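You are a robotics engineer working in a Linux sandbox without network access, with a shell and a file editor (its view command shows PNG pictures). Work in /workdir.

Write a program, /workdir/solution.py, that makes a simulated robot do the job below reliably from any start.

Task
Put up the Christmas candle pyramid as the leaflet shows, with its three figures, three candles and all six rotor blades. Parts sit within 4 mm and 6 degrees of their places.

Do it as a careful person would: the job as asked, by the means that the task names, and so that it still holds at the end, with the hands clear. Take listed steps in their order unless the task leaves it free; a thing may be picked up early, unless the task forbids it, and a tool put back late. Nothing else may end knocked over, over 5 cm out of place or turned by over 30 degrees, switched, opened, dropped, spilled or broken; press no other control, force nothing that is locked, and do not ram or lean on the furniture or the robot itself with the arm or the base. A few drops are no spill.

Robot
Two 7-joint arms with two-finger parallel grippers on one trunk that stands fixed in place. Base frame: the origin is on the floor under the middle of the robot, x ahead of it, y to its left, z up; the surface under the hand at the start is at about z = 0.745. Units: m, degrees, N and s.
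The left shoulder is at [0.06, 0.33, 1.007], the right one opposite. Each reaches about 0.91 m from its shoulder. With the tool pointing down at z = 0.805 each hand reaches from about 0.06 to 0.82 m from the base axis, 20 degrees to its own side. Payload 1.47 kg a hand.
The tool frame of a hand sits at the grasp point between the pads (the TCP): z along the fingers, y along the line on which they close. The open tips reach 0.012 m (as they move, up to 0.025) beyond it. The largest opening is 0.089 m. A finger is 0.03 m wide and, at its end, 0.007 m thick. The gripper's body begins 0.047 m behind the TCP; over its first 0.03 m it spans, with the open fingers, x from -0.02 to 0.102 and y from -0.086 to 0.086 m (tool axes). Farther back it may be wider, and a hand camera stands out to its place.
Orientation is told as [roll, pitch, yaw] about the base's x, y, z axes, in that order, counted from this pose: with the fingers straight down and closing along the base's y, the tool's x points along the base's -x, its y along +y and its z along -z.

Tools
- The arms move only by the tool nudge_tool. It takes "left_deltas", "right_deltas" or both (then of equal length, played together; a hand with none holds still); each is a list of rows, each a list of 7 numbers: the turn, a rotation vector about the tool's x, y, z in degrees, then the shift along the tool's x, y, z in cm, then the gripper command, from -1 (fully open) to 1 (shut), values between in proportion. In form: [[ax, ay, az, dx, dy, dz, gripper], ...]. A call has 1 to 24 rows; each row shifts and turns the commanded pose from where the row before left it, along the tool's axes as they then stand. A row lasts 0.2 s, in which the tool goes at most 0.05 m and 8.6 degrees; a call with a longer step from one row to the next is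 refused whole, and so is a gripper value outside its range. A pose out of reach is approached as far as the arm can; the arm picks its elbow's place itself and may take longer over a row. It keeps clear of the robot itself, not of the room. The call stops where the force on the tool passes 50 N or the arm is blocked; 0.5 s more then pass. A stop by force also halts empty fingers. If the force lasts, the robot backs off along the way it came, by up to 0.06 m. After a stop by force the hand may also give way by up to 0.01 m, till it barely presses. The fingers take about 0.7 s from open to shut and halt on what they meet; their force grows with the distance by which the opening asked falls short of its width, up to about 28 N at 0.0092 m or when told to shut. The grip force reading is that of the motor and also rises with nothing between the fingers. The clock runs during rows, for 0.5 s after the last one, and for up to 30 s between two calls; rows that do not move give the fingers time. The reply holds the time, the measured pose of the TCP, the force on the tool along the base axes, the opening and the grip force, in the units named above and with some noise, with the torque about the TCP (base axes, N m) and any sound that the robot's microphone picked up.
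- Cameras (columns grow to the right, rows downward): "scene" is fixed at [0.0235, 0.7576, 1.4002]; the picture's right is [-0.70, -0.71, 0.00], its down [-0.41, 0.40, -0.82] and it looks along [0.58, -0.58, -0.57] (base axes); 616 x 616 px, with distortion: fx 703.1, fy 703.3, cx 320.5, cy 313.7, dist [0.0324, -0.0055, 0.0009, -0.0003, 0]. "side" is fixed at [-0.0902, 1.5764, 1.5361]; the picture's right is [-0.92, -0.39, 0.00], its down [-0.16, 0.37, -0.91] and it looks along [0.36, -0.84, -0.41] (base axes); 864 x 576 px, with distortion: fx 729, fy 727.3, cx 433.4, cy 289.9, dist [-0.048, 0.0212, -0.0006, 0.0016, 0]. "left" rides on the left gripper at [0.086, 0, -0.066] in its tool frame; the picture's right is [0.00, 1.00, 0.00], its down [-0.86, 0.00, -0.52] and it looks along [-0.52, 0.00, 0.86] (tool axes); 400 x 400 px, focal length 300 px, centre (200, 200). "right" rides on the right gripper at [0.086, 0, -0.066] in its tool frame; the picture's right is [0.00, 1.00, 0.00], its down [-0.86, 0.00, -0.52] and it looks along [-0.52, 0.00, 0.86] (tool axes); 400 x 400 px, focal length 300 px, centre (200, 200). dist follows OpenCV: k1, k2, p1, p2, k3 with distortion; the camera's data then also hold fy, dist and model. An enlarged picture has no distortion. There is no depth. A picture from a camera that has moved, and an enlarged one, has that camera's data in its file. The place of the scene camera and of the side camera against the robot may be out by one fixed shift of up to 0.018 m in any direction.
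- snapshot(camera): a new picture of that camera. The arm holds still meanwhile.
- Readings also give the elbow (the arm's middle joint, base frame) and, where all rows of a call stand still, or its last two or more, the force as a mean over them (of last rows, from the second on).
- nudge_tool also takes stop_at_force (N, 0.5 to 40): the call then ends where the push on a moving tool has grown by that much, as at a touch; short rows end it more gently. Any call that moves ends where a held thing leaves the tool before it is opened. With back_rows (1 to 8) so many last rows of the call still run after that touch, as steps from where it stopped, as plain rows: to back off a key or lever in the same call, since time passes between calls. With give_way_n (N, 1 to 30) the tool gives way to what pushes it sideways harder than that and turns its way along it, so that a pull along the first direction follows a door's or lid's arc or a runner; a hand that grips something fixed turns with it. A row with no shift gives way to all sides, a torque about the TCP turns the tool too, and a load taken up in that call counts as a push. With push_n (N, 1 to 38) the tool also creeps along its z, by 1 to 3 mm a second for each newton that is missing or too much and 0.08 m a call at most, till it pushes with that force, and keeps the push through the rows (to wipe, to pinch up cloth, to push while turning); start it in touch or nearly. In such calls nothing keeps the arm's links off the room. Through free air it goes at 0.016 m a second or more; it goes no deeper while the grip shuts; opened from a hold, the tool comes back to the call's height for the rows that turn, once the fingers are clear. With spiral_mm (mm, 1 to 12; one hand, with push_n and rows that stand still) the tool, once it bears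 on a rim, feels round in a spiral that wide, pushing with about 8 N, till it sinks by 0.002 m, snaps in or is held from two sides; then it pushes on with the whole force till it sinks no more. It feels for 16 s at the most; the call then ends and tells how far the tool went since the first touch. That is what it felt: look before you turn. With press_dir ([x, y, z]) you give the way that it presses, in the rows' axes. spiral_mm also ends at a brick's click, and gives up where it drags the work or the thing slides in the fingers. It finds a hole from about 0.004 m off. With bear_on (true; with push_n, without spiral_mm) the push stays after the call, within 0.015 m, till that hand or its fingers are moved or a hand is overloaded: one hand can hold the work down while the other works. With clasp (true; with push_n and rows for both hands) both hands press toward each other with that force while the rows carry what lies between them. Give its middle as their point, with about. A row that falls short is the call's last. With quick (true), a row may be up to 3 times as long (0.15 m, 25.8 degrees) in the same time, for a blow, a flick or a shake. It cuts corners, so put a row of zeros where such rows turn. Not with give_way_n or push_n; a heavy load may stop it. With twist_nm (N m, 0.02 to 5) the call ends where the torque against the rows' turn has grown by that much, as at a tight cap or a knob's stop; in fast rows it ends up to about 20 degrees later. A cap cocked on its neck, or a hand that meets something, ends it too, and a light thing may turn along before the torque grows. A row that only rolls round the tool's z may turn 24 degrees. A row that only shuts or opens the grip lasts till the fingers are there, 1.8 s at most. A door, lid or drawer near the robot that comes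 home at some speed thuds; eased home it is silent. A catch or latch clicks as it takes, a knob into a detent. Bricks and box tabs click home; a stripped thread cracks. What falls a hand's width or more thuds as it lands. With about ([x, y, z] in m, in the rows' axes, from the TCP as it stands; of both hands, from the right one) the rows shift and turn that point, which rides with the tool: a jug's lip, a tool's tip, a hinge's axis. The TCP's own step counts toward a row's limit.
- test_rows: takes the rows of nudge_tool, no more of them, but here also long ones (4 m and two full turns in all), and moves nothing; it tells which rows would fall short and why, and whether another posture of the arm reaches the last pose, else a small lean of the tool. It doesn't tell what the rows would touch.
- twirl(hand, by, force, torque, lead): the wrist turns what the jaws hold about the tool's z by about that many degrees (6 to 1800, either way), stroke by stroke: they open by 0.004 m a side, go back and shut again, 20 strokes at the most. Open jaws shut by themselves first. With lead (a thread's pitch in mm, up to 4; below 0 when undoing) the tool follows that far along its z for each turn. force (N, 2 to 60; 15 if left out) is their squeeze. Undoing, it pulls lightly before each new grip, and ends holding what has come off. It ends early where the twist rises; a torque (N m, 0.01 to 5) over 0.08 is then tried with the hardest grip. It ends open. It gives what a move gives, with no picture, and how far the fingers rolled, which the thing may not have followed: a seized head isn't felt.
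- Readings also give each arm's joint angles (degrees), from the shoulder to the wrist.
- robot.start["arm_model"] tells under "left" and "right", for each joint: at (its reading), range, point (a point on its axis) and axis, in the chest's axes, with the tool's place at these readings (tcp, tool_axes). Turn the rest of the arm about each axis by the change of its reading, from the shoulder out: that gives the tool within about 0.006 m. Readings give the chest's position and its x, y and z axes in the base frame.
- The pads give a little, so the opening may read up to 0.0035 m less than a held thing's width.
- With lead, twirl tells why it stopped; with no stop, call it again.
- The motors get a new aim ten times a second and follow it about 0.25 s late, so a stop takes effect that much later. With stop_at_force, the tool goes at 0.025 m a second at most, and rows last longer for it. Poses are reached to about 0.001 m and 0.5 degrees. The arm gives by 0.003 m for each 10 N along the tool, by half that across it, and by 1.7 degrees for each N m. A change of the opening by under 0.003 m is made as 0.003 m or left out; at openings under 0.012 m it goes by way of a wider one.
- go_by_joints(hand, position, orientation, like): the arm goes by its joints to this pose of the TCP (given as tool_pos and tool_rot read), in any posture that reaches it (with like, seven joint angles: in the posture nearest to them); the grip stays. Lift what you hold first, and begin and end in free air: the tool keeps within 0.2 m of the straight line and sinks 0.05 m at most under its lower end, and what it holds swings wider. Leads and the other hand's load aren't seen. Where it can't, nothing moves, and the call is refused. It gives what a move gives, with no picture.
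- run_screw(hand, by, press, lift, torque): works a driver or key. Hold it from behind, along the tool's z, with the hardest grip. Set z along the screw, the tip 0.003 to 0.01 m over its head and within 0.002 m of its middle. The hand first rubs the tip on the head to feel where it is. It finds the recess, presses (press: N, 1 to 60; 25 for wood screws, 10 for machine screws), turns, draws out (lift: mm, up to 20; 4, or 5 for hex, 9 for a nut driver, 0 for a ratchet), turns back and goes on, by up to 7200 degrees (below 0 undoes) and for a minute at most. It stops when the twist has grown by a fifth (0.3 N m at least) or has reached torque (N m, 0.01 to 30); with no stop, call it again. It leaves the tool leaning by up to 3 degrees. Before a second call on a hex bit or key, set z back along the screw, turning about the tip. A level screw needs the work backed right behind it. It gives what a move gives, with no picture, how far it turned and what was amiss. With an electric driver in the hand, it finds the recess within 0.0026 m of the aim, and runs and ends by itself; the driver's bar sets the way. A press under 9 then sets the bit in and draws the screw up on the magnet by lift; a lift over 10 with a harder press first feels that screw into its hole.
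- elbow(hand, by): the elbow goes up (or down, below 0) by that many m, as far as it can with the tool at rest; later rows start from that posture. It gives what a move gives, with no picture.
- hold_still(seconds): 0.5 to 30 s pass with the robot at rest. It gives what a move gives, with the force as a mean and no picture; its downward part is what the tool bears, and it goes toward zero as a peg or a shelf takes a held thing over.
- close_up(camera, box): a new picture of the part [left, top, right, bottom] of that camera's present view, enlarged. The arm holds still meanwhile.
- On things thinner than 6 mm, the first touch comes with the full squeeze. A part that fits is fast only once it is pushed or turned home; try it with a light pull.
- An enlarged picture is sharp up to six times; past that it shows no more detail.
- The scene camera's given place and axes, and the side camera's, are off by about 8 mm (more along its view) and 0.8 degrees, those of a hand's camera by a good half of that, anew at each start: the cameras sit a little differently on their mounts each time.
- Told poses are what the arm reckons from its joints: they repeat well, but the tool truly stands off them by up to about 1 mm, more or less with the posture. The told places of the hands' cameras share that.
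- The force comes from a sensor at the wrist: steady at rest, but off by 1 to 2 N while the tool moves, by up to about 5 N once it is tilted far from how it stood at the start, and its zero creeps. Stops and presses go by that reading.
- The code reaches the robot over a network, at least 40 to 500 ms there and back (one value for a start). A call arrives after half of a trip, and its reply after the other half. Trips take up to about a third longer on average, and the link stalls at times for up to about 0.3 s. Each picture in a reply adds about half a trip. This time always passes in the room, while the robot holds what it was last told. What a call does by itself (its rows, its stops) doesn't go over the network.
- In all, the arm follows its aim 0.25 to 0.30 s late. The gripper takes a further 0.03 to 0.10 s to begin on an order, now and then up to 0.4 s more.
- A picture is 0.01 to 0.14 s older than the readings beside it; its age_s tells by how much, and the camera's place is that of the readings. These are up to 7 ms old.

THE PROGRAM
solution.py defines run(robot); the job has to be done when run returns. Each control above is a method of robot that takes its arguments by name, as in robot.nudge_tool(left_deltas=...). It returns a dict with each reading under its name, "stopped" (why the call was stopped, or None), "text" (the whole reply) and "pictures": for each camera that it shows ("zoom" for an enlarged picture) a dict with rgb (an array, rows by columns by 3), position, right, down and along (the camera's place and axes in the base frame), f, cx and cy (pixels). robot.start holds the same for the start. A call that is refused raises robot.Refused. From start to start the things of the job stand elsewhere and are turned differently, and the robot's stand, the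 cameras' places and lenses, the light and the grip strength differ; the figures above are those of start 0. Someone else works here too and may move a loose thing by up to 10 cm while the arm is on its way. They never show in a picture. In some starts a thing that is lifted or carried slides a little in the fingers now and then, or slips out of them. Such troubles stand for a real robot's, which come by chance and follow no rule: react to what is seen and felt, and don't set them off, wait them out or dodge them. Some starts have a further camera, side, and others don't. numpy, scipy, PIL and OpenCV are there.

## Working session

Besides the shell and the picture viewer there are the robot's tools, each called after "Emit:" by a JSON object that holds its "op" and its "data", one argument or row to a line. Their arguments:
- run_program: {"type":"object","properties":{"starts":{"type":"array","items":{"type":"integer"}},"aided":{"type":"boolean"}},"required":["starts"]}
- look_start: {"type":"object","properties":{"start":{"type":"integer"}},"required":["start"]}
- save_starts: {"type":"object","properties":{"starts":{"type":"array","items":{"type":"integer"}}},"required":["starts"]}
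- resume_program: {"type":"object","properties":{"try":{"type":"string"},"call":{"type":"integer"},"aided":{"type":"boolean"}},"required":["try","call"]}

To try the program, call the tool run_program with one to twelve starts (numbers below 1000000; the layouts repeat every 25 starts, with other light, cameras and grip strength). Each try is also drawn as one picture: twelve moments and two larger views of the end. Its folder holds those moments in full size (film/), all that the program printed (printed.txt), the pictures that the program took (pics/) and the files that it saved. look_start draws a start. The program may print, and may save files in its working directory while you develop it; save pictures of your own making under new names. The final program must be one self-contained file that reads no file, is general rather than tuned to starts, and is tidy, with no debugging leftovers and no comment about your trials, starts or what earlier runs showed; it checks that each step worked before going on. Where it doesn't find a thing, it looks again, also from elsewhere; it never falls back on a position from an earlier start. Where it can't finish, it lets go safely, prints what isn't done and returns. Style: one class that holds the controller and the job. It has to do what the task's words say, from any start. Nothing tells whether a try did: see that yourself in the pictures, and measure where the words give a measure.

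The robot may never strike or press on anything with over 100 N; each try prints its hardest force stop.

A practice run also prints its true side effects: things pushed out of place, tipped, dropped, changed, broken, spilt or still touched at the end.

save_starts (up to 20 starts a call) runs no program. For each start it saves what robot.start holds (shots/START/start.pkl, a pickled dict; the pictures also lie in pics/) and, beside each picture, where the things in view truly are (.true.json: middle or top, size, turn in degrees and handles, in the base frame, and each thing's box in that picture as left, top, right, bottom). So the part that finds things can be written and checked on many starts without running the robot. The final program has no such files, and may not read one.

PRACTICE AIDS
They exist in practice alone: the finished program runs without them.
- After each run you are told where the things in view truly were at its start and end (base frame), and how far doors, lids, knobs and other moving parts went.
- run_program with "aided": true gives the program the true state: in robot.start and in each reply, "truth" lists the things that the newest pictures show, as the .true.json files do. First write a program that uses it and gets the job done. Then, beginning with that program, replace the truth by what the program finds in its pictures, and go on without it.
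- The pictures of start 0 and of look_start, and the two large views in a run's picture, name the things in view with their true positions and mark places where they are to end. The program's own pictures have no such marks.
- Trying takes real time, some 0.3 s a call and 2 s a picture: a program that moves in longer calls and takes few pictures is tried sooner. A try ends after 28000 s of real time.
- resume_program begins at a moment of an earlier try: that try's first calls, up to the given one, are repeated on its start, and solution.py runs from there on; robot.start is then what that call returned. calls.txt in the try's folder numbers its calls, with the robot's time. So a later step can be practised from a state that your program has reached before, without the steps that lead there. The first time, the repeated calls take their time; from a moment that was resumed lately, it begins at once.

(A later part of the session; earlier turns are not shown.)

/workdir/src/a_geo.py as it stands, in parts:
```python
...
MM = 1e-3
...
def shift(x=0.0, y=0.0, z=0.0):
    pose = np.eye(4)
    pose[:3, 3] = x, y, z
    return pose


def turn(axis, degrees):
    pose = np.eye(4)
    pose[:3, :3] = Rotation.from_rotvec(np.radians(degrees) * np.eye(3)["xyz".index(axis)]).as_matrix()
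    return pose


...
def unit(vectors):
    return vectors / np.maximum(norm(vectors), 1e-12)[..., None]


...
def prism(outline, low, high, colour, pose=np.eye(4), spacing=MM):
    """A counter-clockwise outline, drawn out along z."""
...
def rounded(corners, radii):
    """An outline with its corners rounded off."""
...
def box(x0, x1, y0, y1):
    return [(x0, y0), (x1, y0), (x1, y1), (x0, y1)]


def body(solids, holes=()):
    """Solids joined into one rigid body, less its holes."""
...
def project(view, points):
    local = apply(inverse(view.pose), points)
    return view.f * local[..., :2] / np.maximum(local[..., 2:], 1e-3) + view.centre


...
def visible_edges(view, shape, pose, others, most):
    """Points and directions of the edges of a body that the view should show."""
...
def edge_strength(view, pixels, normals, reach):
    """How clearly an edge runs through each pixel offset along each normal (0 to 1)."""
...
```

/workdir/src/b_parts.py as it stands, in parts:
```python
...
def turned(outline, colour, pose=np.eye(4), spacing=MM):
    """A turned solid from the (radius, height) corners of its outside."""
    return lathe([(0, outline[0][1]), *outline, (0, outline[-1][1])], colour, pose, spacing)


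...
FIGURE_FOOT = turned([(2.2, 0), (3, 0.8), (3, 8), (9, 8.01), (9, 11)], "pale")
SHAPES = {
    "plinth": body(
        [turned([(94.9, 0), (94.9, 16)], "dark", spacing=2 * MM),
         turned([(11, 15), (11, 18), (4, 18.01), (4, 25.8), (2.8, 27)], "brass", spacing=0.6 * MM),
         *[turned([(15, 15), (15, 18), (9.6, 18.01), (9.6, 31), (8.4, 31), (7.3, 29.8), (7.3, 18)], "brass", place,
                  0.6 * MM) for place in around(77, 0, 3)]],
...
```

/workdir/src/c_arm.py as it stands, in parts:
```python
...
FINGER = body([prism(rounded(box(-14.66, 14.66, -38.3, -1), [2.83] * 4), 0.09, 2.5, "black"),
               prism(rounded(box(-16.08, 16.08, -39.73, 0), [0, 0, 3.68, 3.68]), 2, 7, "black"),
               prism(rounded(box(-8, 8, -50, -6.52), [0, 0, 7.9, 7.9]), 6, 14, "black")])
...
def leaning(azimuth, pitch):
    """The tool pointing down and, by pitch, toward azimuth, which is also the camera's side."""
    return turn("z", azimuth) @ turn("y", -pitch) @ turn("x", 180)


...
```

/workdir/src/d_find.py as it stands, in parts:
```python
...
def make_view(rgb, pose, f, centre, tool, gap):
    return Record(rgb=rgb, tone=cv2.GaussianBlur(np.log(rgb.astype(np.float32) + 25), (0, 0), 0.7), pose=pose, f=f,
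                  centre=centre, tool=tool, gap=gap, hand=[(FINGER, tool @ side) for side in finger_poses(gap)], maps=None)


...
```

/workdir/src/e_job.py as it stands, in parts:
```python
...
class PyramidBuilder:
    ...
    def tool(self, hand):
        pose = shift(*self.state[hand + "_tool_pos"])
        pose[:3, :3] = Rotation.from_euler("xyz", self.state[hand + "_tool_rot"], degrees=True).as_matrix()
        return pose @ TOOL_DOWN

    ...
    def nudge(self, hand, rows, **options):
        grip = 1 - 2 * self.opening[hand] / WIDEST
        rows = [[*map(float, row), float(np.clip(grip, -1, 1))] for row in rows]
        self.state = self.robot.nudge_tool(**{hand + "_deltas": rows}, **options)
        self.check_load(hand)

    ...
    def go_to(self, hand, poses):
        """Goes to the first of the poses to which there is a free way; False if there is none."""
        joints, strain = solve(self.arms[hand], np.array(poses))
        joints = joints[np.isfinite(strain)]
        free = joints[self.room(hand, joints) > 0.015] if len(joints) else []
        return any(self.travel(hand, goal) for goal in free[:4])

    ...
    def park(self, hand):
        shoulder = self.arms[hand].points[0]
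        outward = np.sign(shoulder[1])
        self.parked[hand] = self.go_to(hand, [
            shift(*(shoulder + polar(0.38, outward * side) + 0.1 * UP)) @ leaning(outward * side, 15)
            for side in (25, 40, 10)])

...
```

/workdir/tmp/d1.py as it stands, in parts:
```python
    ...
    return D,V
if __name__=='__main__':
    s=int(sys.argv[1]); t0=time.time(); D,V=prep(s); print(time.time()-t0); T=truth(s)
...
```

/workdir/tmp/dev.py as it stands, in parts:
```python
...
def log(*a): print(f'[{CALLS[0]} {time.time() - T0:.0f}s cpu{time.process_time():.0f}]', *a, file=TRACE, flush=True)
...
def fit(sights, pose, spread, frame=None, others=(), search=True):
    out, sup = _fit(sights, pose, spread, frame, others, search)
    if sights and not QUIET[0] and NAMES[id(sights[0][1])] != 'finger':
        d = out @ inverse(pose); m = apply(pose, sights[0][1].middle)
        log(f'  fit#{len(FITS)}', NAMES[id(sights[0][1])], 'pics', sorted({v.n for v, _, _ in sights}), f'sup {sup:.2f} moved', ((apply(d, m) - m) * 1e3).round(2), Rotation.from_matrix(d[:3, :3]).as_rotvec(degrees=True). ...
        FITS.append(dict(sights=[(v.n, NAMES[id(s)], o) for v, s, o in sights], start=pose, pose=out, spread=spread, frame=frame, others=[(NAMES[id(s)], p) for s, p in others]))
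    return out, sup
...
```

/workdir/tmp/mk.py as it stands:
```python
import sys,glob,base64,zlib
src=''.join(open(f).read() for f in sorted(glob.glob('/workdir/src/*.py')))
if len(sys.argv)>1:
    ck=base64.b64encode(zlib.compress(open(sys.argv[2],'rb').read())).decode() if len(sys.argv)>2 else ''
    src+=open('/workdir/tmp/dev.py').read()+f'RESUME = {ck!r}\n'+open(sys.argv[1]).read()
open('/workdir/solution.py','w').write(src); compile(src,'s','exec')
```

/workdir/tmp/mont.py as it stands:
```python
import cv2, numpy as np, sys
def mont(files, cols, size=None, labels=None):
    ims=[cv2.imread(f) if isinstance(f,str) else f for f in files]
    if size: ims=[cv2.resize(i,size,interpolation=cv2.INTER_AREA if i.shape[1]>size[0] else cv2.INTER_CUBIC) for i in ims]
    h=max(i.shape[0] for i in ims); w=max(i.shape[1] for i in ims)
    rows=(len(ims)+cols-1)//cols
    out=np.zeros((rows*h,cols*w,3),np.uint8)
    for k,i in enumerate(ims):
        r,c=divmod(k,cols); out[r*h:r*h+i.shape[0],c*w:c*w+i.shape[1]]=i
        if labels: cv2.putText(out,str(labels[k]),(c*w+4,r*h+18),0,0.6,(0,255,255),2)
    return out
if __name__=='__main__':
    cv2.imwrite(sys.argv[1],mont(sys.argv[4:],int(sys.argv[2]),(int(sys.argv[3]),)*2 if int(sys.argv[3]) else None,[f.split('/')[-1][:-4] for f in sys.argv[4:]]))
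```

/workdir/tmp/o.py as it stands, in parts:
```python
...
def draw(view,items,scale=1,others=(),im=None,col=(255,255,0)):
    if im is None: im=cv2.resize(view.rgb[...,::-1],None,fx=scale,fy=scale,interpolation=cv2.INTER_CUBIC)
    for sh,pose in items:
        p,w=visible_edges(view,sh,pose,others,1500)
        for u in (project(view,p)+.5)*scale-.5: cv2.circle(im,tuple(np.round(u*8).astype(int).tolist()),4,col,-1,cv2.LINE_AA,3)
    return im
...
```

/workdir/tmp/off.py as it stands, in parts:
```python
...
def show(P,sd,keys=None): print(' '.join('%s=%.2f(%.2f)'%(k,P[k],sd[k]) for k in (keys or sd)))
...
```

```bash
cd /workdir; cut -c1-230 runs/015_start20/trace.txt | grep -v checkpoint | sed 's/ cpu[0-9]*//' | sed -n '151,166p'; grep -E "calibrate|TAKE|SETB|missing" runs/015_start46/trace.txt | cut -c1-170; cat > tmp/show.py <<'E'
exec(open('/workdir/tmp/o.py').read())
SH=dict(SHAPES,finger=FINGER)
def load(run): return pickle.load(open(glob.glob(f'/workdir/runs/{run}/log.pkl')[0],'rb'))
def vw(L,n):
    d=L['pics'][n]; v=make_view(cv2.imdecode(d['jpg'],1),d['pose'],d['f'],d['centre'],d['tool'],d['gap']); v.n=n; v.side=d['hand']; v.load=d['load']; return v
def showfit(L,k,scale=1.5,which=-1):
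    F=L['fits'][k]; n=sorted({s[0] for s in F['sights']})[which]; v=vw(L,n)
    if v.load and v.load[0]!=F['sights'][0][1]: v.hand.append((SH[v.load[0]],v.tool@v.load[1]))
    im=cv2.resize(v.rgb[...,::-1],None,fx=scale,fy=scale,interpolation=cv2.INTER_CUBIC)
    for m,s,o in F['sights']:
        if m==n:
            p,w=visible_edges(v,SH[s],F['pose']@o,[(SH[a],b) for a,b in F['others']],500)
            for u in (project(v,p)+.5)*scale-.5: cv2.circle(im,tuple(np.round(u*8).astype(int).tolist()),5,(255,255,0),-1,cv2.LINE_AA,3)
    cv2.putText(im,f'#{k} p{n}',(4,16),0,.55,(0,255,255),2); return im
if __name__=='__main__':
    L=load(sys.argv[1]); sc=float(sys.argv[3])
    ims=[cv2.resize(vw(L,int(a[1:])).rgb[...,::-1],None,fx=sc,fy=sc) if a[0]=='p' else showfit(L,int(a),sc) for a in sys.argv[4:]]
    cv2.imwrite('/workdir/tmp/a.png',mont(ims,int(sys.argv[2])))
E
python3 tmp/show.py 015_start20 4 1.2 8 9 12 13 23 30 33 34 54 68 72 75
```

```text
[498 1160s]   lifted gap 0.0088 F [0.4 0.2 1.4]
[499 1162s]   fit#72 blade pics [115] sup 0.62 moved [-1.78  0.01 -0.67] [ 1.   0.3 -0.3] -> 629.44 -67.73 795.66 -1.27 3.63 -90.26
[503 1172s]   fit#73 hub pics [116] sup 0.72 moved [-0.25  0.88 -0.69] [ 0.9 -0.5  0.1] -> 607.41 101.18 890.18 -0.93 -0.02 148.32
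[505 1175s]   fit#74 hub pics [116, 117] sup 0.79 moved [-0.42 -0.44 -1.59] [-0.6  0.2  0.3] -> 606.89 100.48 888.59 -0.27 0.10 148.59
[507 1178s]   fit#75 blade pics [118] sup 0.66 moved [ 1.04 -0.86 -0.92] [-0.2 -1.1 -0. ] -> 592.61 91.25 920.91 0.66 1.07 -151.70
[508 1180s]   insert from -0.28 -0.30 14.28 0.15 -0.13 0.09 F [0.4 0.2 1. ]
[509 1185s]   inserted None -0.08 0.20 0.68 0.24 -0.30 0.09 F [ 0.4 -0.2  4. ]
[512 1190s]   fit#76 blade pics [119] sup 0.52 moved [-1.52 -1.03  0.74] [ 0.7 -1.8  0.7] -> 589.30 91.30 904.78 0.21 2.23 -150.72
[512 1219s] TAKE blade 567.25 -67.44 765.67 -2.78 2.65 -89.88 left cost 2.45 az 110 lean 8 cam up => az -89 lean 5 cam up goal 4
[520 1249s]   fit#77 blade pics [120] sup 0.87 moved [-3.65 -1.07  0.88] [-0.6  0.6  0.4] -> 563.25 -68.53 766.04 -3.37 2.01 -89.47
[522 1252s]   fit#78 blade pics [120, 121] sup 0.77 moved [-0.27 -0.25 -0.74] [ 0.6 -2.7 -0.7] -> 563.61 -68.76 765.79 -0.69 2.63 -90.09
[527 1261s]   lifted gap 0.0088 F [ 0.3 -0.1 -0.3]
[528 1261s]   fit#79 blade pics [122] sup 0.55 moved [-0.83 -0.22 -0.92] [ 1.6 -0.8 -0.7] -> 562.97 -67.78 796.06 -0.11 4.24 -90.50
[534 1277s]   fit#80 hub pics [123] sup 0.55 moved [-4.35 -3.28  0.12] [ 0.5 -2.2  2.2] -> 603.45 97.45 888.73 -1.88 1.76 150.75
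[536 1282s]   fit#81 hub pics [123, 124] sup 0.61 moved [-0.43 -0.48  0.7 ] [ 1.5 -3.9 -2.3] -> 604.66 97.51 889.57 -5.18 4.39 148.24
[538 1286s]   fit#82 blade pics [125] sup 0.48 moved [ 0.75 -0.94 -1.25] [-0.1  0.   0.1] -> 604.20 114.15 921.36 -6.06 -2.10 88.81
[19 26s cpu3] calibrate right 0.85 -2.09 3.79 -2.53 -0.40 0.54 -0.08
[31 40s cpu5] calibrate left 0.77 -1.71 -0.97 3.06 0.38 -0.09 0.41
[213 504s cpu143] missing ['pillar']
[213 505s cpu144] TAKE turntable 610.04 353.34 749.60 -0.54 -1.03 60.05 left cost 0.54 az 33 lean 1 cam up => az 21 lean 0 cam low goal 0
[236 570s cpu169] TAKE snowman 496.14 -63.57 751.82 -0.02 -0.10 -119.37 left cost 1.54 az -130 lean 0 cam up => az -127 lean 0 cam up goal 1
[260 645s cpu188] TAKE fir 495.29 -146.21 752.01 -0.00 -0.65 -144.81 left cost 1.77 az -145 lean 1 cam up => az -75 lean 0 cam up goal 1
[285 715s cpu199] TAKE fir 496.30 -228.09 751.95 -0.51 -0.73 71.96 left cost 1.82 az -94 lean 9 cam up => az 17 lean 10 cam up goal 0
[311 770s cpu207] TAKE candle 496.37 -186.27 753.65 0.57 0.37 -69.20 left cost 0.36 az -49 lean 20 cam up => az -25 lean 20 cam up goal 2
[336 826s cpu214] TAKE candle 453.41 -81.98 747.10 0.44 -0.40 -147.20 right cost 0.36 az 142 lean 20 cam up => az 50 lean 20 cam up goal 1
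[365 882s cpu218] SETBACK in install : no plan
```

View /workdir/tmp/a.png

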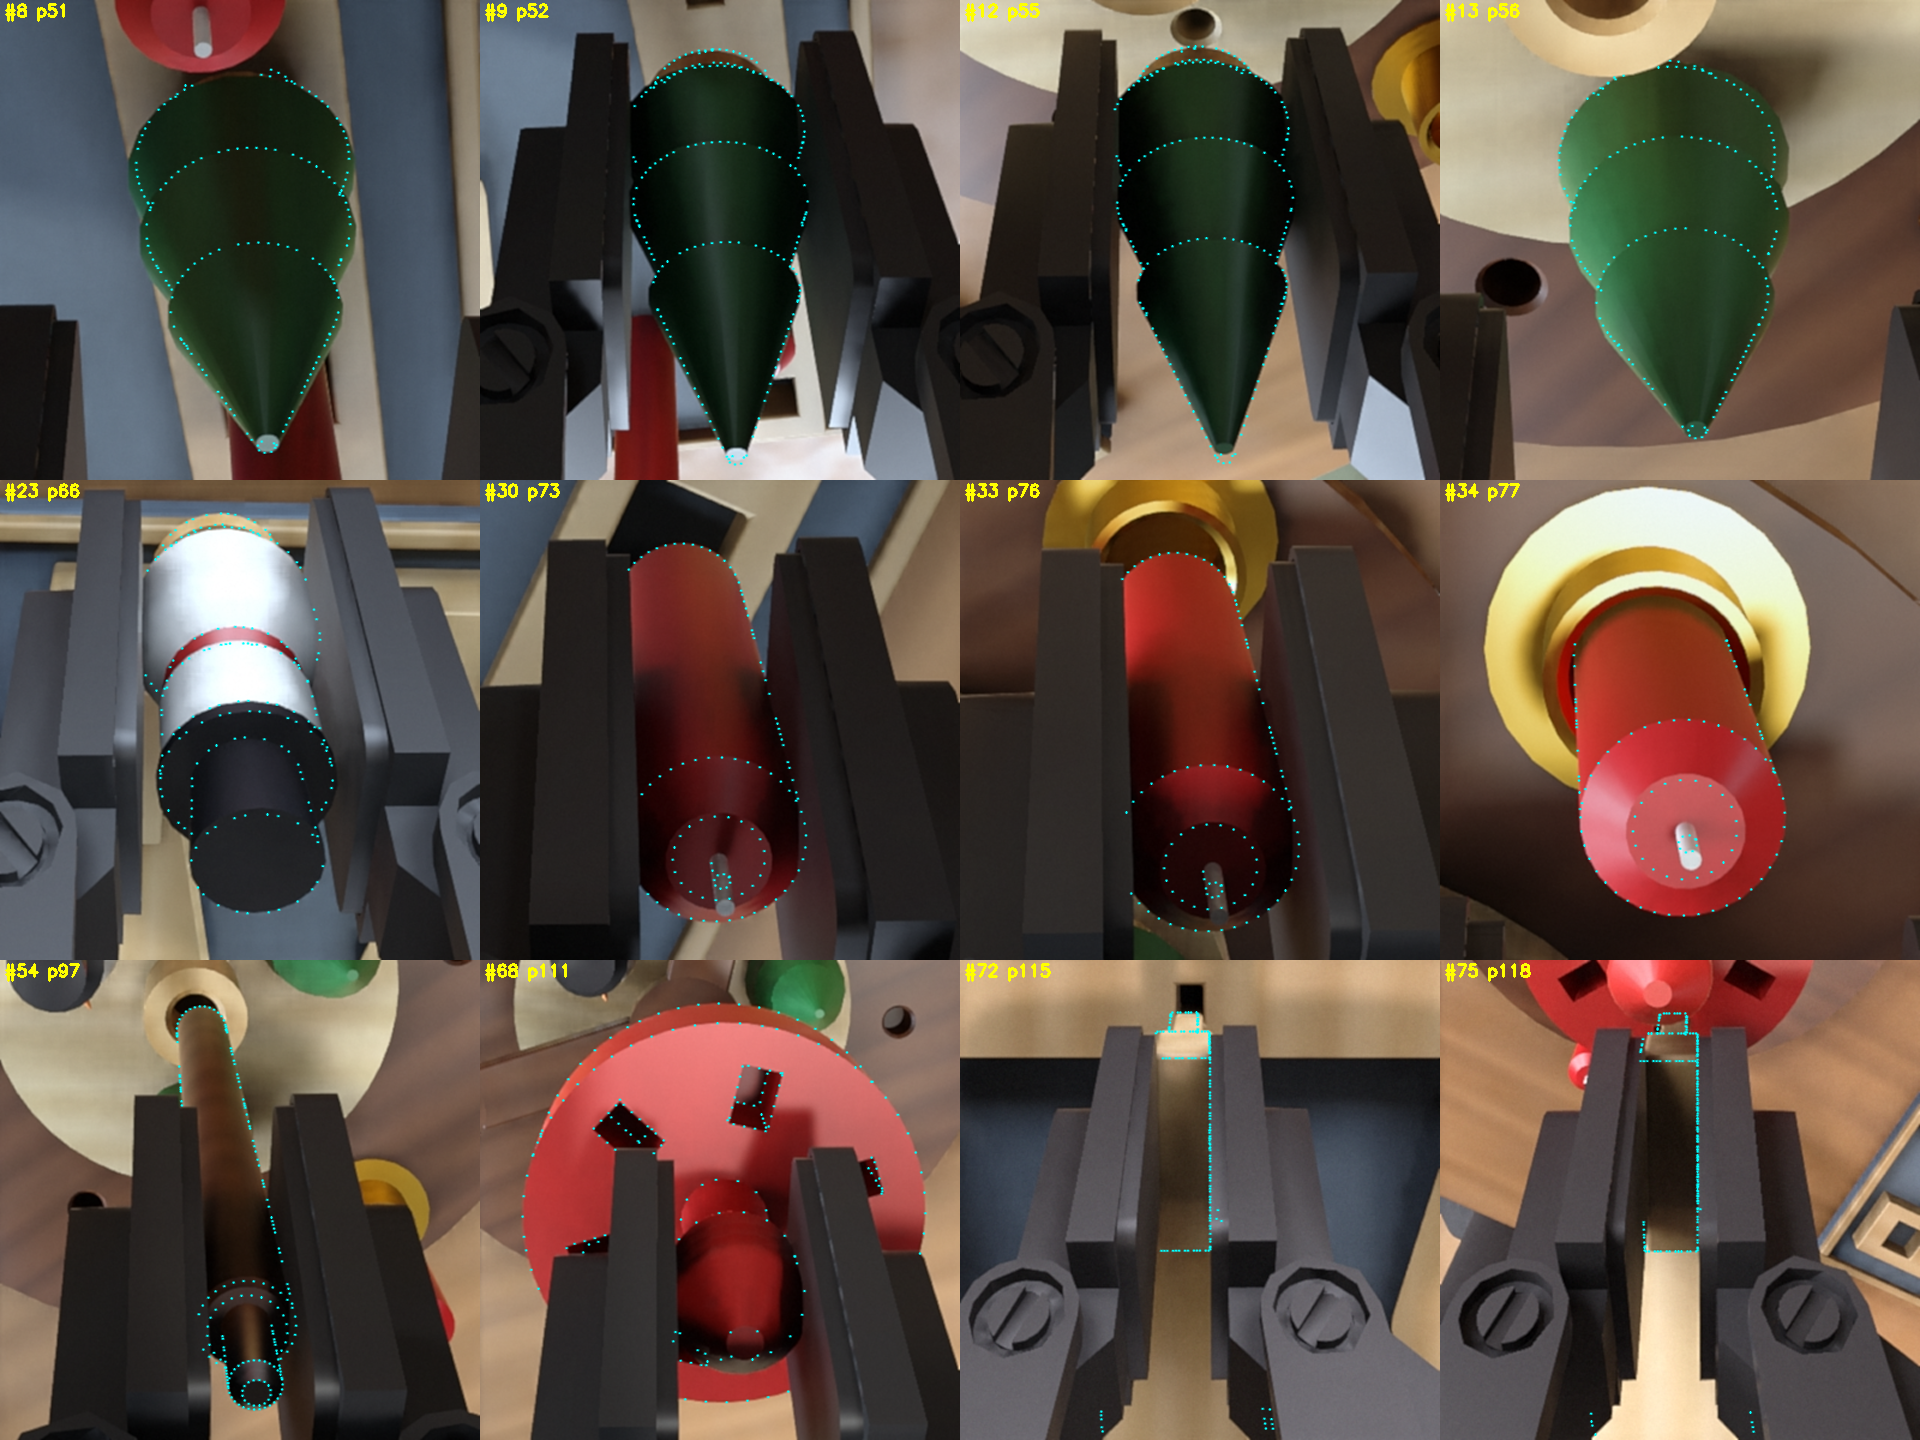

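```bash
cd /workdir; cut -c1-200 runs/015_start20/trace.txt | grep -v checkpoint | sed 's/ cpu[0-9]*//' | sed -n '167,185p'; python3 tmp/show.py 015_start20 4 1.2 71 74 76 78 80 81 83 85 2>&1 | tail -1
```

```text
[539 1287s]   insert from -0.36 -0.35 14.78 -0.08 -0.15 -0.23 F [ 0.4  0.  -0.1]
[540 1292s]   inserted None 0.44 -0.65 -0.82 -0.19 -0.25 0.27 F [0.2 0.  2.8]
[543 1299s]   fit#83 blade pics [126] sup 0.52 moved [-1.46  0.5   0.15] [-1.   0.3 -0. ] -> 602.02 115.41 905.11 -6.10 -1.31 88.52
[543 1317s] TAKE blade 566.99 -189.27 765.66 -3.30 2.17 -90.08 right cost 2.60 az -104 lean 13 cam up => az -17 lean 20 cam up goal 2
[549 1340s]   fit#84 blade pics [127] sup 0.77 moved [-1.62 -2.82  0.86] [ 1.1 -1.   0.3] -> 565.15 -192.07 767.38 -2.30 3.25 -89.74
[551 1344s]   fit#85 blade pics [127, 128] sup 0.81 moved [ 0.01  0.38 -0.58] [ 0.2 -2.4 -0.5] -> 565.58 -191.69 766.92 0.06 3.40 -90.09
[556 1358s]   lifted gap 0.0092 F [1.  0.4 0.4]
[557 1359s]   fit#86 blade pics [129] sup 0.71 moved [ 0.81  0.35 -0.32] [-0.9 -0.1 -0.1] -> 566.01 -190.75 796.41 0.20 2.54 -90.23
[559 1366s]   fit#87 hub pics [130] sup 0.53 moved [-1.09  2.94  0.77] [-1.8 -2.  -2.5] -> 604.38 99.58 890.43 -4.71 7.02 145.82
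[561 1371s]   fit#88 hub pics [130, 131] sup 0.54 moved [ 0.66  2.09 -0.07] [-2.4  0.8  1.7] -> 604.74 100.80 890.33 -2.28 7.67 147.80
[563 1375s]   fit#89 blade pics [132] sup 0.78 moved [-0.69 -0.8  -0.68] [-0.3  0.1 -0.3] -> 616.81 90.91 925.66 1.89 -7.46 -32.14
[564 1377s]   insert from 0.29 -0.37 14.07 0.01 -0.11 -0.00 F [0.9 0.  1. ]
[565 1384s]   inserted None 0.59 0.63 -2.03 0.07 -0.03 -0.00 F [ 0.5 -0.2  3.4]
[568 1391s]   fit#90 blade pics [133] sup 0.40 moved [ 0.88 -0.33 -0.51] [ 0.3  0.1 -2.6] -> 619.95 93.24 906.31 2.51 -7.39 -34.84
[568 1397s] TAKE blade 699.06 -67.66 765.92 -3.15 3.01 -89.75 right cost 3.15 az 93 lean 48 cam up => az 80 lean 44 cam up goal 1
[576 1419s]   fit#91 blade pics [134] sup 0.87 moved [-3.88  0.62  0.52] [ 0.7 -1.3 -0.1] -> 695.23 -67.03 766.97 -1.89 3.68 -89.74
[578 1422s]   fit#92 blade pics [134, 135] sup 0.80 moved [-0.15 -0.24  0.08] [-0.7 -0.4  0. ] -> 695.06 -67.28 766.51 -1.52 3.00 -89.69
[583 1434s]   lifted gap 0.0092 F [ 0.7 -0.5  1.8]
[584 1435s]   fit#93 blade pics [136] sup 0.82 moved [-1.89  0.45  0.27] [ 0.3  1.1 -0.1] -> 692.78 -66.52 796.63 -2.63 3.30 -89.88
```

View /workdir/tmp/a.png

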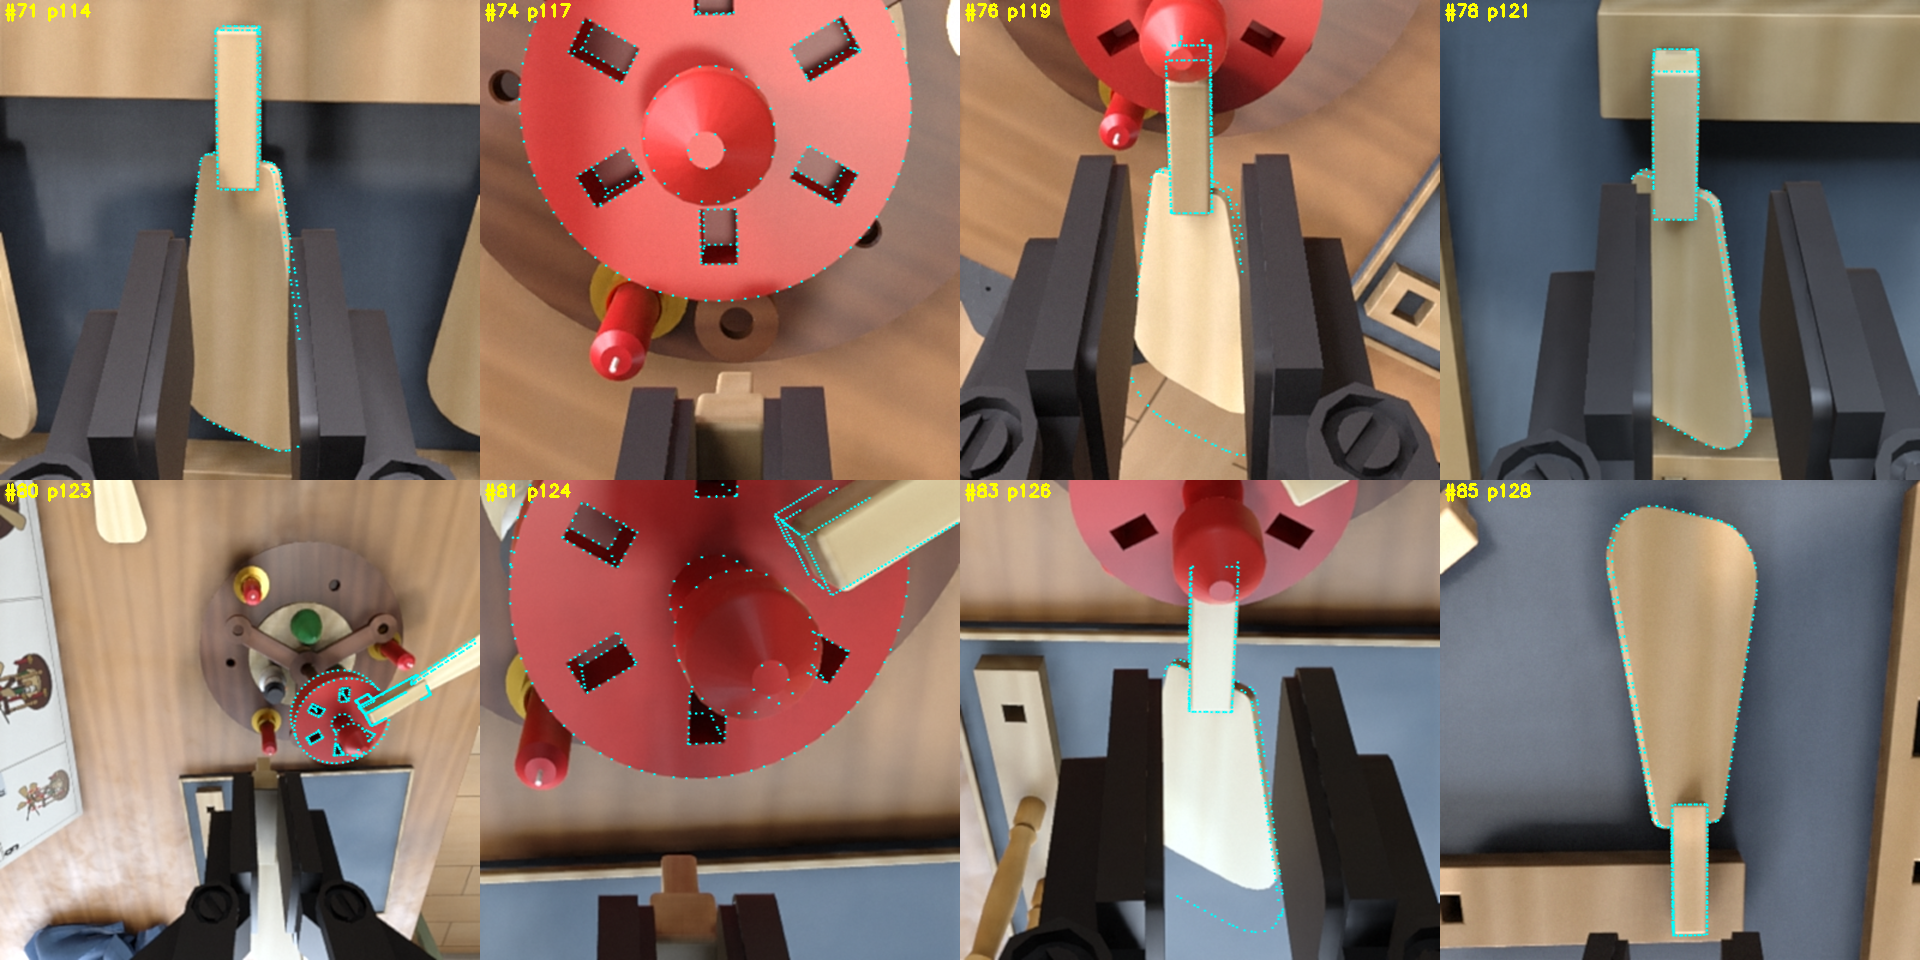

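```bash
cd /workdir; cut -c1-200 runs/015_start20/trace.txt | grep -v checkpoint | sed 's/ cpu[0-9]*//' | sed -n '186,195p'; python3 tmp/show.py 015_start20 4 1.2 88 89 90 93 94 95 96 97 2>&1 | tail -1
```

```text
[587 1444s]   fit#94 hub pics [137] sup 0.65 moved [ 4.71 -1.25 -0.78] [0.1 5.4 0. ] -> 607.23 99.59 889.36 0.53 3.02 148.10
[589 1450s]   fit#95 hub pics [137, 138] sup 0.64 moved [ 0.2  -0.29 -0.34] [ 0.9  1.6 -0.1] -> 606.76 99.66 888.99 0.64 1.16 147.97
[591 1455s]   fit#96 blade pics [139] sup 0.80 moved [-0.78 -0.11  0.21] [-0.2  0.5 -0. ] -> 606.01 82.30 922.95 0.18 -1.14 -92.07
[592 1458s]   insert from -0.40 0.43 13.49 -0.19 -0.15 0.04 F [ 0.6 -0.5  1.9]
[593 1463s]    STOPPED nudge_tool stopped in row 8 (right hand): the force on the tool changed by as much as was asked; the commanded pose now lies on the row's line, as far along as the tool g
[593 1463s]   inserted None 0.60 -0.57 10.49 0.01 -0.36 -0.07 F [ 0.6 -0.7  3.6]
[596 1470s]   fit#97 blade pics [140] sup 0.18 moved [ 0.41 -0.17  0.21] [-0.4  0.4  0.4] -> 606.07 81.77 903.19 0.34 -1.59 -91.68
[596 1470s] SETBACK in install : no plan
[596 1470s] Traceback (most recent call last):
  File "solution.py", line 1391, in run
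```

View /workdir/tmp/a.png

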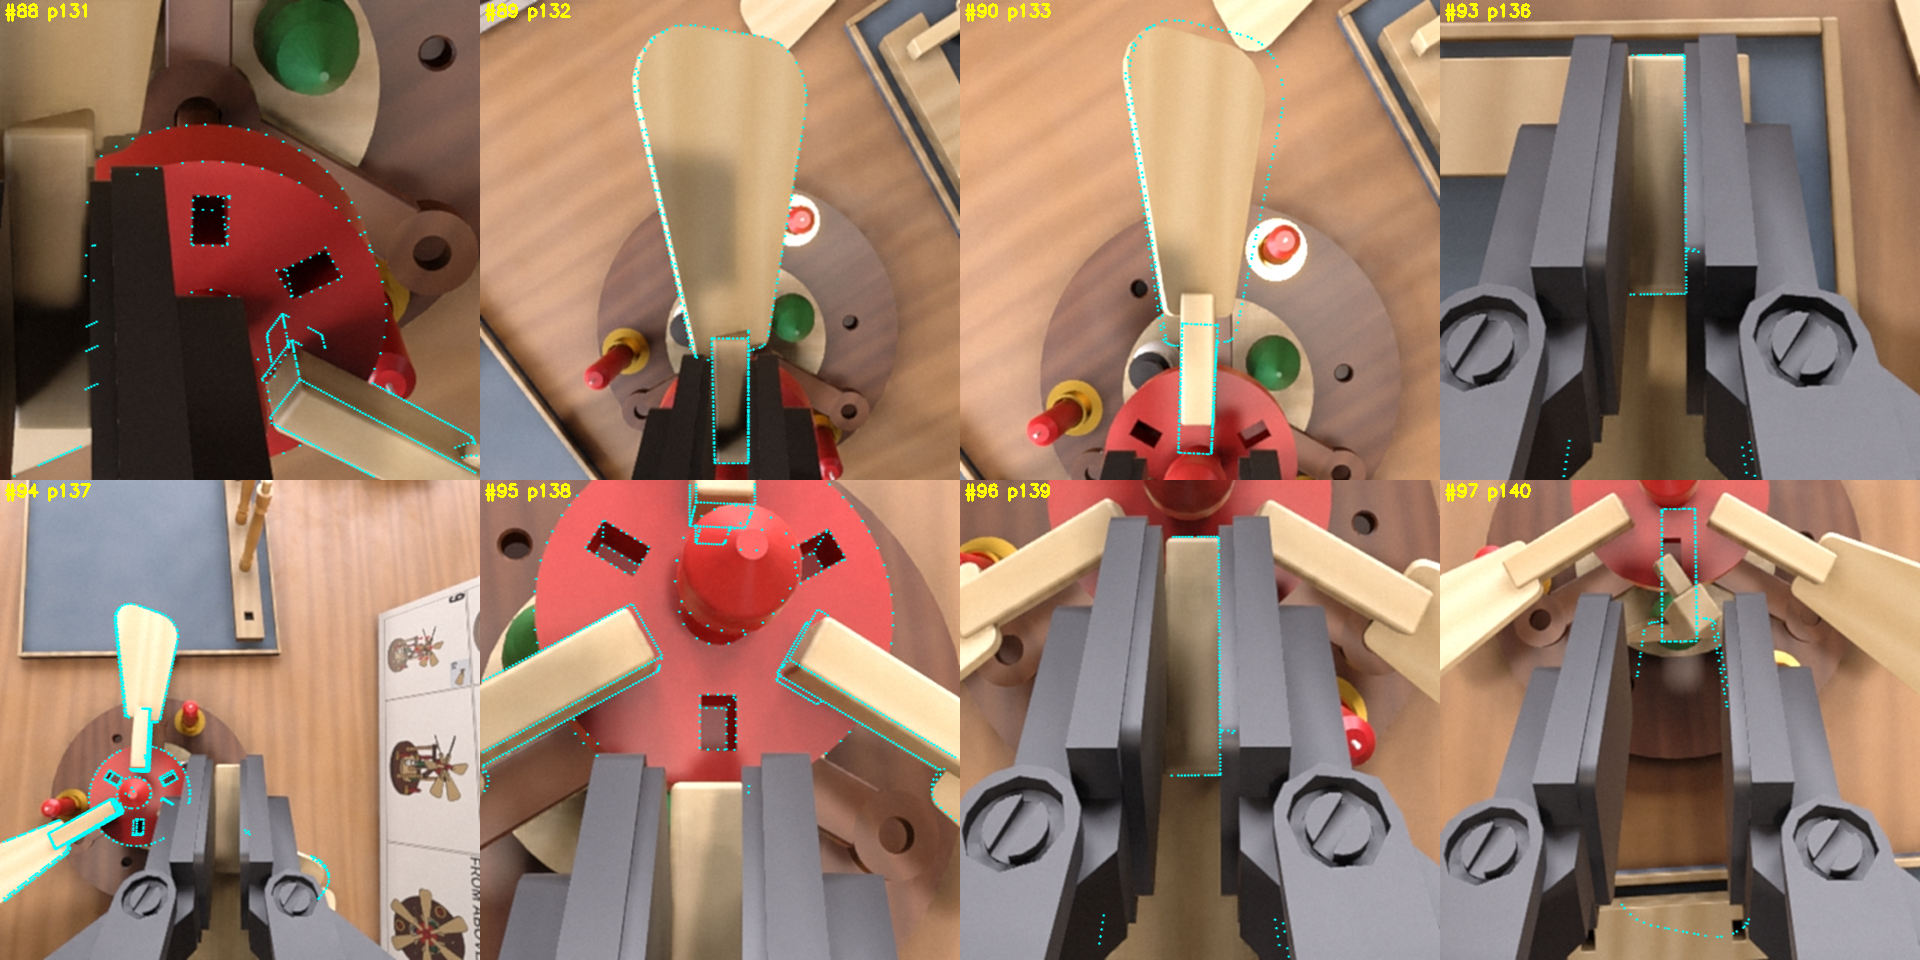

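```bash
cd /workdir; cat > tmp/m2.py <<'E'
def main(b):
    hand='right'
    b.park('left')
    for P in (shift(0.6,0.05,0.98)@leaning(30,20), shift(0.62,-0.05,0.98)@leaning(80,44)):
        b.go_to(hand,[P]); T=b.tool(hand); R=T[:3,:3]
        def step(d,n=1,**k):
            b.nudge(hand,[np.r_[0,0,0,R.T@np.array(d,float)/10/n]]*n,**k); return (b.tool(hand)[:3,3]-T[:3,3])*1e3
        log('zeros',[step((0,0,0)).round(2).tolist() for _ in range(2)])
        log('x 0.2',[step((0.2,0,0)).round(2).tolist() for _ in range(7)])
        log('x -0.2',[step((-0.2,0,0)).round(2).tolist() for _ in range(7)])
        log('down 2',[step((0,0,-2),2).round(2).tolist() for _ in range(5)])
        log('down 2 touch',[step((0,0,-2),2,stop_at_force=4).round(2).tolist() for _ in range(4)])
        e=step((0,0,10),2); out=[e.round(2).tolist()]
        for _ in range(6):
            e=step((-e[0],-e[1],-2),2); out.append(e.round(2).tolist())
        log('down corr',out)
        e=step((3,-3,10),2); out=[e.round(2).tolist()]
        for _ in range(5):
            e=step((-e[0],-e[1],0),1); out.append(e.round(2).tolist())
        log('flat corr',out)
        log('hold',[(setattr(b,'state',b.robot.hold_still(seconds=1.0)),((b.tool(hand)[:3,3]-T[:3,3])*1e3).round(2).tolist())[1] for _ in range(2)])
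        log('up/down',[step((0,0,s*1.5),2).round(2).tolist() for s in (1,-1,1,-1,1,-1)])
E
python3 tmp/mk.py tmp/m2.py
```

```text
(no output)
```

Emit:
{"op": "run_program", "data": {
  "starts": [20],
  "aided": true
}}

```text
start 20: the program ran to its end; ended at 114 s after 101 calls; force stops 0; side effects: none; picture: runs/016_start20/film.png
truly, at the start (base frame, m): pyramid plinth middle [0.607, 0.101, 0.76], turned -84.0 degrees; turntable middle [0.611, 0.302, 0.768], turned -88.0 degrees; wooden snowman middle [0.578, -0.035, 0.774], turned -20.0 degrees; wooden fir middle [0.496, -0.196, 0.782], turned -90.0 degrees; wooden fir middle [0.496, -0.278, 0.782], turned -90.0 degrees; slim red candle middle [0.523, -0.091, 0.778], turned 36.0 degrees; turned pillar middle [0.696, 0.468, 0.815], turned -88.0 degrees; slim red candle middle [0.496, -0.155, 0.778], turned -90.0 degrees; turned pillar middle [0.699, 0.408, 0.815], turned -88.0 degrees; slim red candle middle [0.496, -0.237, 0.778], turned -90.0 degrees; turned pillar middle [0.701, 0.348, 0.815], turned -88.0 degrees; pyramid shaft middle [0.703, 0.288, 0.812], turned -88.0 degrees; three-armed yoke middle [0.553, 0.42, 0.755], turned -88.0 degrees; rotor hub middle [0.515, 0.291, 0.774], turned -88.0 degrees; rotor blade middle [0.698, -0.113, 0.767], turned -90.0 degrees; rotor blade middle [0.761, -0.048, 0.752], turned 90.0 degrees
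truly, at the end (base frame, m): pyramid plinth middle [0.607, 0.101, 0.76], turned -84.0 degrees; turntable middle [0.611, 0.302, 0.768], turned -88.0 degrees; wooden snowman middle [0.578, -0.035, 0.774], turned -20.0 degrees; wooden fir middle [0.496, -0.196, 0.782], turned -90.0 degrees; wooden fir middle [0.496, -0.278, 0.782], turned -90.0 degrees; slim red candle middle [0.523, -0.091, 0.778], turned 36.0 degrees; turned pillar middle [0.696, 0.468, 0.815], turned -88.0 degrees; slim red candle middle [0.496, -0.155, 0.778], turned -90.0 degrees; turned pillar middle [0.699, 0.408, 0.815], turned -88.0 degrees; slim red candle middle [0.496, -0.237, 0.778], turned -90.0 degrees; turned pillar middle [0.701, 0.348, 0.815], turned -88.0 degrees; pyramid shaft middle [0.703, 0.288, 0.812], turned -88.0 degrees; three-armed yoke middle [0.553, 0.42, 0.755], turned -88.0 degrees; rotor hub middle [0.515, 0.291, 0.774], turned -88.0 degrees; rotor blade middle [0.698, -0.113, 0.767], turned -90.0 degrees; rotor blade middle [0.761, -0.048, 0.752], turned 90.0 degrees
```

```bash
cd /workdir; cat runs/016_start20/trace.txt | cut -d']' -f2-
```

```text
 zeros [[-0.1, -0.2, 0.1], [-0.1, -0.2, 0.0]]
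 x 0.2 [[-0.1, -0.1, 0.0], [-0.1, -0.1, 0.0], [1.1, 0.3, 0.1], [1.0, 0.3, 0.3], [1.0, 0.3, 0.2], [1.0, 0.3, 0.2], [1.8, 0.5, -0.3]]
 x -0.2 [[1.7, 0.6, 0.0], [0.8, 0.4, 0.4], [0.8, 0.4, 0.1], [0.8, 0.4, 0.1], [0.8, 0.3, 0.1], [-0.4, -0.1, 0.5], [-0.4, -0.1, 0.3]]
 down 2 [[-0.2, 0.1, -1.7], [-0.1, 0.1, -3.6], [0.2, 0.1, -5.8], [0.1, 0.1, -7.6], [-0.1, 0.0, -8.7]]
 down 2 touch [[-0.1, 0.0, -10.7], [0.0, 0.3, -13.3], [-0.2, 0.3, -14.6], [0.2, 0.4, -16.8]]
 down corr [[-0.2, 0.3, -6.5], [0.4, -0.8, -8.4], [0.0, 0.5, -10.6], [0.0, 0.4, -13.0], [0.4, -0.5, -14.0], [-0.1, 0.6, -16.2], [0.3, -0.8, -18.2]]
 flat corr [[3.2, -3.7, -7.9], [0.0, 0.1, -8.2], [0.2, -0.2, -8.4], [0.2, -0.1, -8.3], [-1.2, 0.7, -8.2], [0.2, 0.0, -8.4]]
 hold [[0.1, 0.1, -8.3], [0.1, 0.1, -8.3]]
 up/down [[0.4, -0.9, -6.9], [0.3, -0.8, -8.5], [0.3, -0.9, -7.2], [0.4, -1.1, -8.5], [0.4, -0.9, -7.2], [0.4, -0.9, -8.7]]
 zeros [[0.0, 0.2, 0.0], [0.0, 0.2, 0.0]]
 x 0.2 [[-0.1, 0.2, 0.0], [-0.1, 0.2, 0.0], [1.3, -0.4, -0.3], [1.3, -0.2, -0.2], [1.3, -0.2, -0.2], [1.3, -0.2, -0.2], [1.3, -0.2, -0.2]]
 x -0.2 [[1.3, -0.2, -0.2], [1.3, -0.2, -0.2], [1.3, -0.2, -0.2], [1.3, -0.2, -0.2], [1.3, -0.2, -0.2], [0.1, 0.5, 0.0], [0.1, 0.3, -0.1]]
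 down 2 [[0.1, 0.3, -2.1], [0.2, 0.3, -4.5], [0.4, 0.1, -6.4], [0.3, -0.2, -8.4], [0.3, 0.2, -10.3]]
 down 2 touch [[0.4, 0.2, -12.2], [-0.7, -0.3, -14.4], [-0.4, -0.3, -16.3], [-0.2, -0.4, -18.3]]
 down corr [[-0.3, -0.4, -8.0], [-0.1, -0.2, -10.5], [0.0, -0.1, -12.6], [-0.3, 0.9, -14.7], [0.3, -0.5, -16.7], [0.2, 0.7, -18.5], [-0.1, -1.1, -20.5]]
 flat corr [[3.0, -4.1, -10.0], [0.1, 0.8, -10.1], [0.2, 0.6, -10.2], [-0.2, -0.9, -10.3], [0.3, 0.9, -10.0], [-0.2, -0.6, -10.2]]
 hold [[-0.2, -0.4, -10.1], [-0.2, -0.5, -10.1]]
 up/down [[-0.3, -0.7, -8.8], [-0.4, -0.8, -10.1], [-0.3, -0.7, -8.9], [-0.3, -0.7, -9.9], [-0.5, -0.7, -8.8], [0.0, -0.7, -10.8]]
 end
```

```bash
cd /workdir; cat > tmp/dims.py <<'E'
__name__='x'; exec(open('tmp/show.py').read())
Ls=[load(r) for r in ('015_start20','015_start46')]
def instances(kind):
    out=[]
    for L in Ls:
        for F in L['fits']:
            ns=sorted({s[0] for s in F['sights']})
            if F['sights'][0][1]==kind and len(F['sights'])==len(ns)==2:
                V=[vw(L,n) for n in ns]
                for v in V:
                    if v.load: v.hand.append((SH[v.load[0]],v.tool@v.load[1]))
                out.append([V,F['pose'],[(SH[a],b) for a,b in F['others'] if SH[a].radius<.1]])
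    return out
def sharp(shape,I,search=False):
    tot=0;P=[]
    for V,pose,oth in I:
        pose,_=fit([(v,shape,np.eye(4)) for v in V],pose,(2,2,2,2,2,2),others=oth,search=search); P.append(pose)
        for v in V:
            p,w=visible_edges(v,shape,pose,oth,900); px=project(v,p); n=unit(project(v,p+1e-4*w)-px)[:,::-1]*[1,-1]
            t=edge_strength(v,px,n,4); tot+=(t*np.exp(-.5*(np.arange(-4,4.01,.5)/1.2)**2)).max(1).mean()
    return tot/len(I)/2,P
def optimise(kind,make,x,steps):
    I=instances(kind); x=np.array(x,float); best,P=sharp(make(*x),I,True)
    for i,p in zip(I,P): i[1]=p
    print(kind,len(I),best)
    for sc in (1,1,.5):
        for j,st in enumerate(steps):
            for sg in (1,-1):
                imp=False
                while True:
                    y=x.copy(); y[j]+=sg*st*sc; s,P=sharp(make(*y),I)
                    if s<=best+.0005: break
                    best,x,imp=s,y,True
                    for i,p in zip(I,P): i[1]=p
                if imp: break
        print(round(best,3),x.round(2).tolist(),flush=True)
    print([round(i[1][2,3]*1e3,1) for i in I])
    sh=make(*x); cv2.imwrite(f'tmp/dim_{kind}.png',mont([draw(i[0][1],[(sh,i[1])],1.2,i[2]) for i in I[:4]],4))
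M=dict(
candle=(lambda a,b,c,d,e:body([turned([(6.2,0),(7,.8),(7,a),(b,c)],'red'),turned([(d,c-1),(d,e)],'white')]),[52,3.9,55,.6,60],[.6,.2,.6,.1,.6]),
fir=(lambda r1,z1,a,z2,r2,b,z3,r3,t,zt:body([FIGURE_FOOT,turned([(3.6,10),(3.6,z1),(r1,z1+.01),(a,z2),(r2,z2+.01),(b,z3),(r3,z3+.01),(t,zt)],'green')]),[13,15.8,8.2,28.5,11.6,6.5,41.2,8.8,.8,60],[.3,.7,.7,.7,.3,.7,.7,.3,.2,.7]),
shaft=(lambda a,b,c,d,e:body([turned([(4,0),(5,1),(5,a-b),(5-b,a)],'dark'),turned([(c,a-1),(c,d-e),(c-e,d)],'steel',spacing=.5*MM)]),[113,.6,2.5,123,1.],[.5,.2,.1,.5,.2]),
blade=(lambda x0,x1,w,h,zv,v0,v1,w0,w1,r,ro:body([prism(rounded([(v0,-w0),(v1,-w1),(v1,w1),(v0,w0)],[3,r,r,3]),-1.05,1.05,'pale',shift(0,0,zv*MM)@turn('x',ro)),prism(box(x0,x1,-w,w),0,h,'pale',spacing=.5*MM),prism(box(-3.95,3.95,-2.4,2.4),-11,.5,'pale',spacing=.5*MM)]),[-4.9,29.8,4.4,10.3,5.2,24,96,10.1,23.1,12.2,32],[.2,.2,.1,.4,.4,.3,.4,.3,.3,.6,1]))
for k in sys.argv[1:]: optimise(k,*M[k])
E
export OMP_NUM_THREADS=1 OPENBLAS_NUM_THREADS=1; timeout 560 python3 tmp/dims.py candle fir shaft > tmp/o1.txt 2>&1 & timeout 560 python3 tmp/dims.py blade > tmp/o2.txt 2>&1; wait; cat tmp/o1.txt tmp/o2.txt; python3 tmp/mont.py tmp/a.png 1 0 tmp/dim_candle.png tmp/dim_fir.png tmp/dim_shaft.png
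```

```text
candle 5 0.6745336835406114
0.703 [51.4, 3.9, 54.4, 0.7, 60.6]
0.707 [51.4, 4.1, 54.4, 0.7, 60.6]
0.728 [51.4, 4.0, 54.4, 0.7, 60.3]
[np.float64(751.5), np.float64(752.1), np.float64(751.2), np.float64(751.7), np.float64(745.0)]
fir 4 0.6204198279079967
0.627 [13.0, 15.8, 6.8, 28.5, 11.6, 6.5, 41.9, 8.8, 0.8, 60.0]
0.636 [13.3, 16.5, 6.8, 28.5, 11.6, 7.2, 41.9, 8.8, 0.8, 60.0]
0.659 [13.15, 16.15, 7.15, 28.85, 11.75, 7.2, 41.9, 8.8, 0.8, 59.65]
[np.float64(752.4), np.float64(752.6), np.float64(752.7), np.float64(753.1)]
shaft 2 0.592689390046423
0.619 [112.5, 0.8, 2.5, 123.5, 1.2]
0.623 [112.0, 0.8, 2.5, 123.5, 1.2]
0.636 [112.25, 0.7, 2.55, 123.75, 1.2]
[np.float64(749.8), np.float64(778.1)]
blade 4 0.7223259760512505
0.734 [-4.5, 29.6, 4.4, 10.3, 5.2, 24.0, 96.0, 10.1, 23.1, 12.2, 32.0]
0.734 [-4.5, 29.6, 4.4, 10.3, 5.2, 24.0, 96.0, 10.1, 23.1, 12.2, 32.0]
0.735 [-4.5, 29.5, 4.4, 10.3, 5.2, 24.0, 96.0, 10.1, 23.1, 12.2, 32.0]
[np.float64(766.6), np.float64(768.0), np.float64(767.6), np.float64(767.2)]
```

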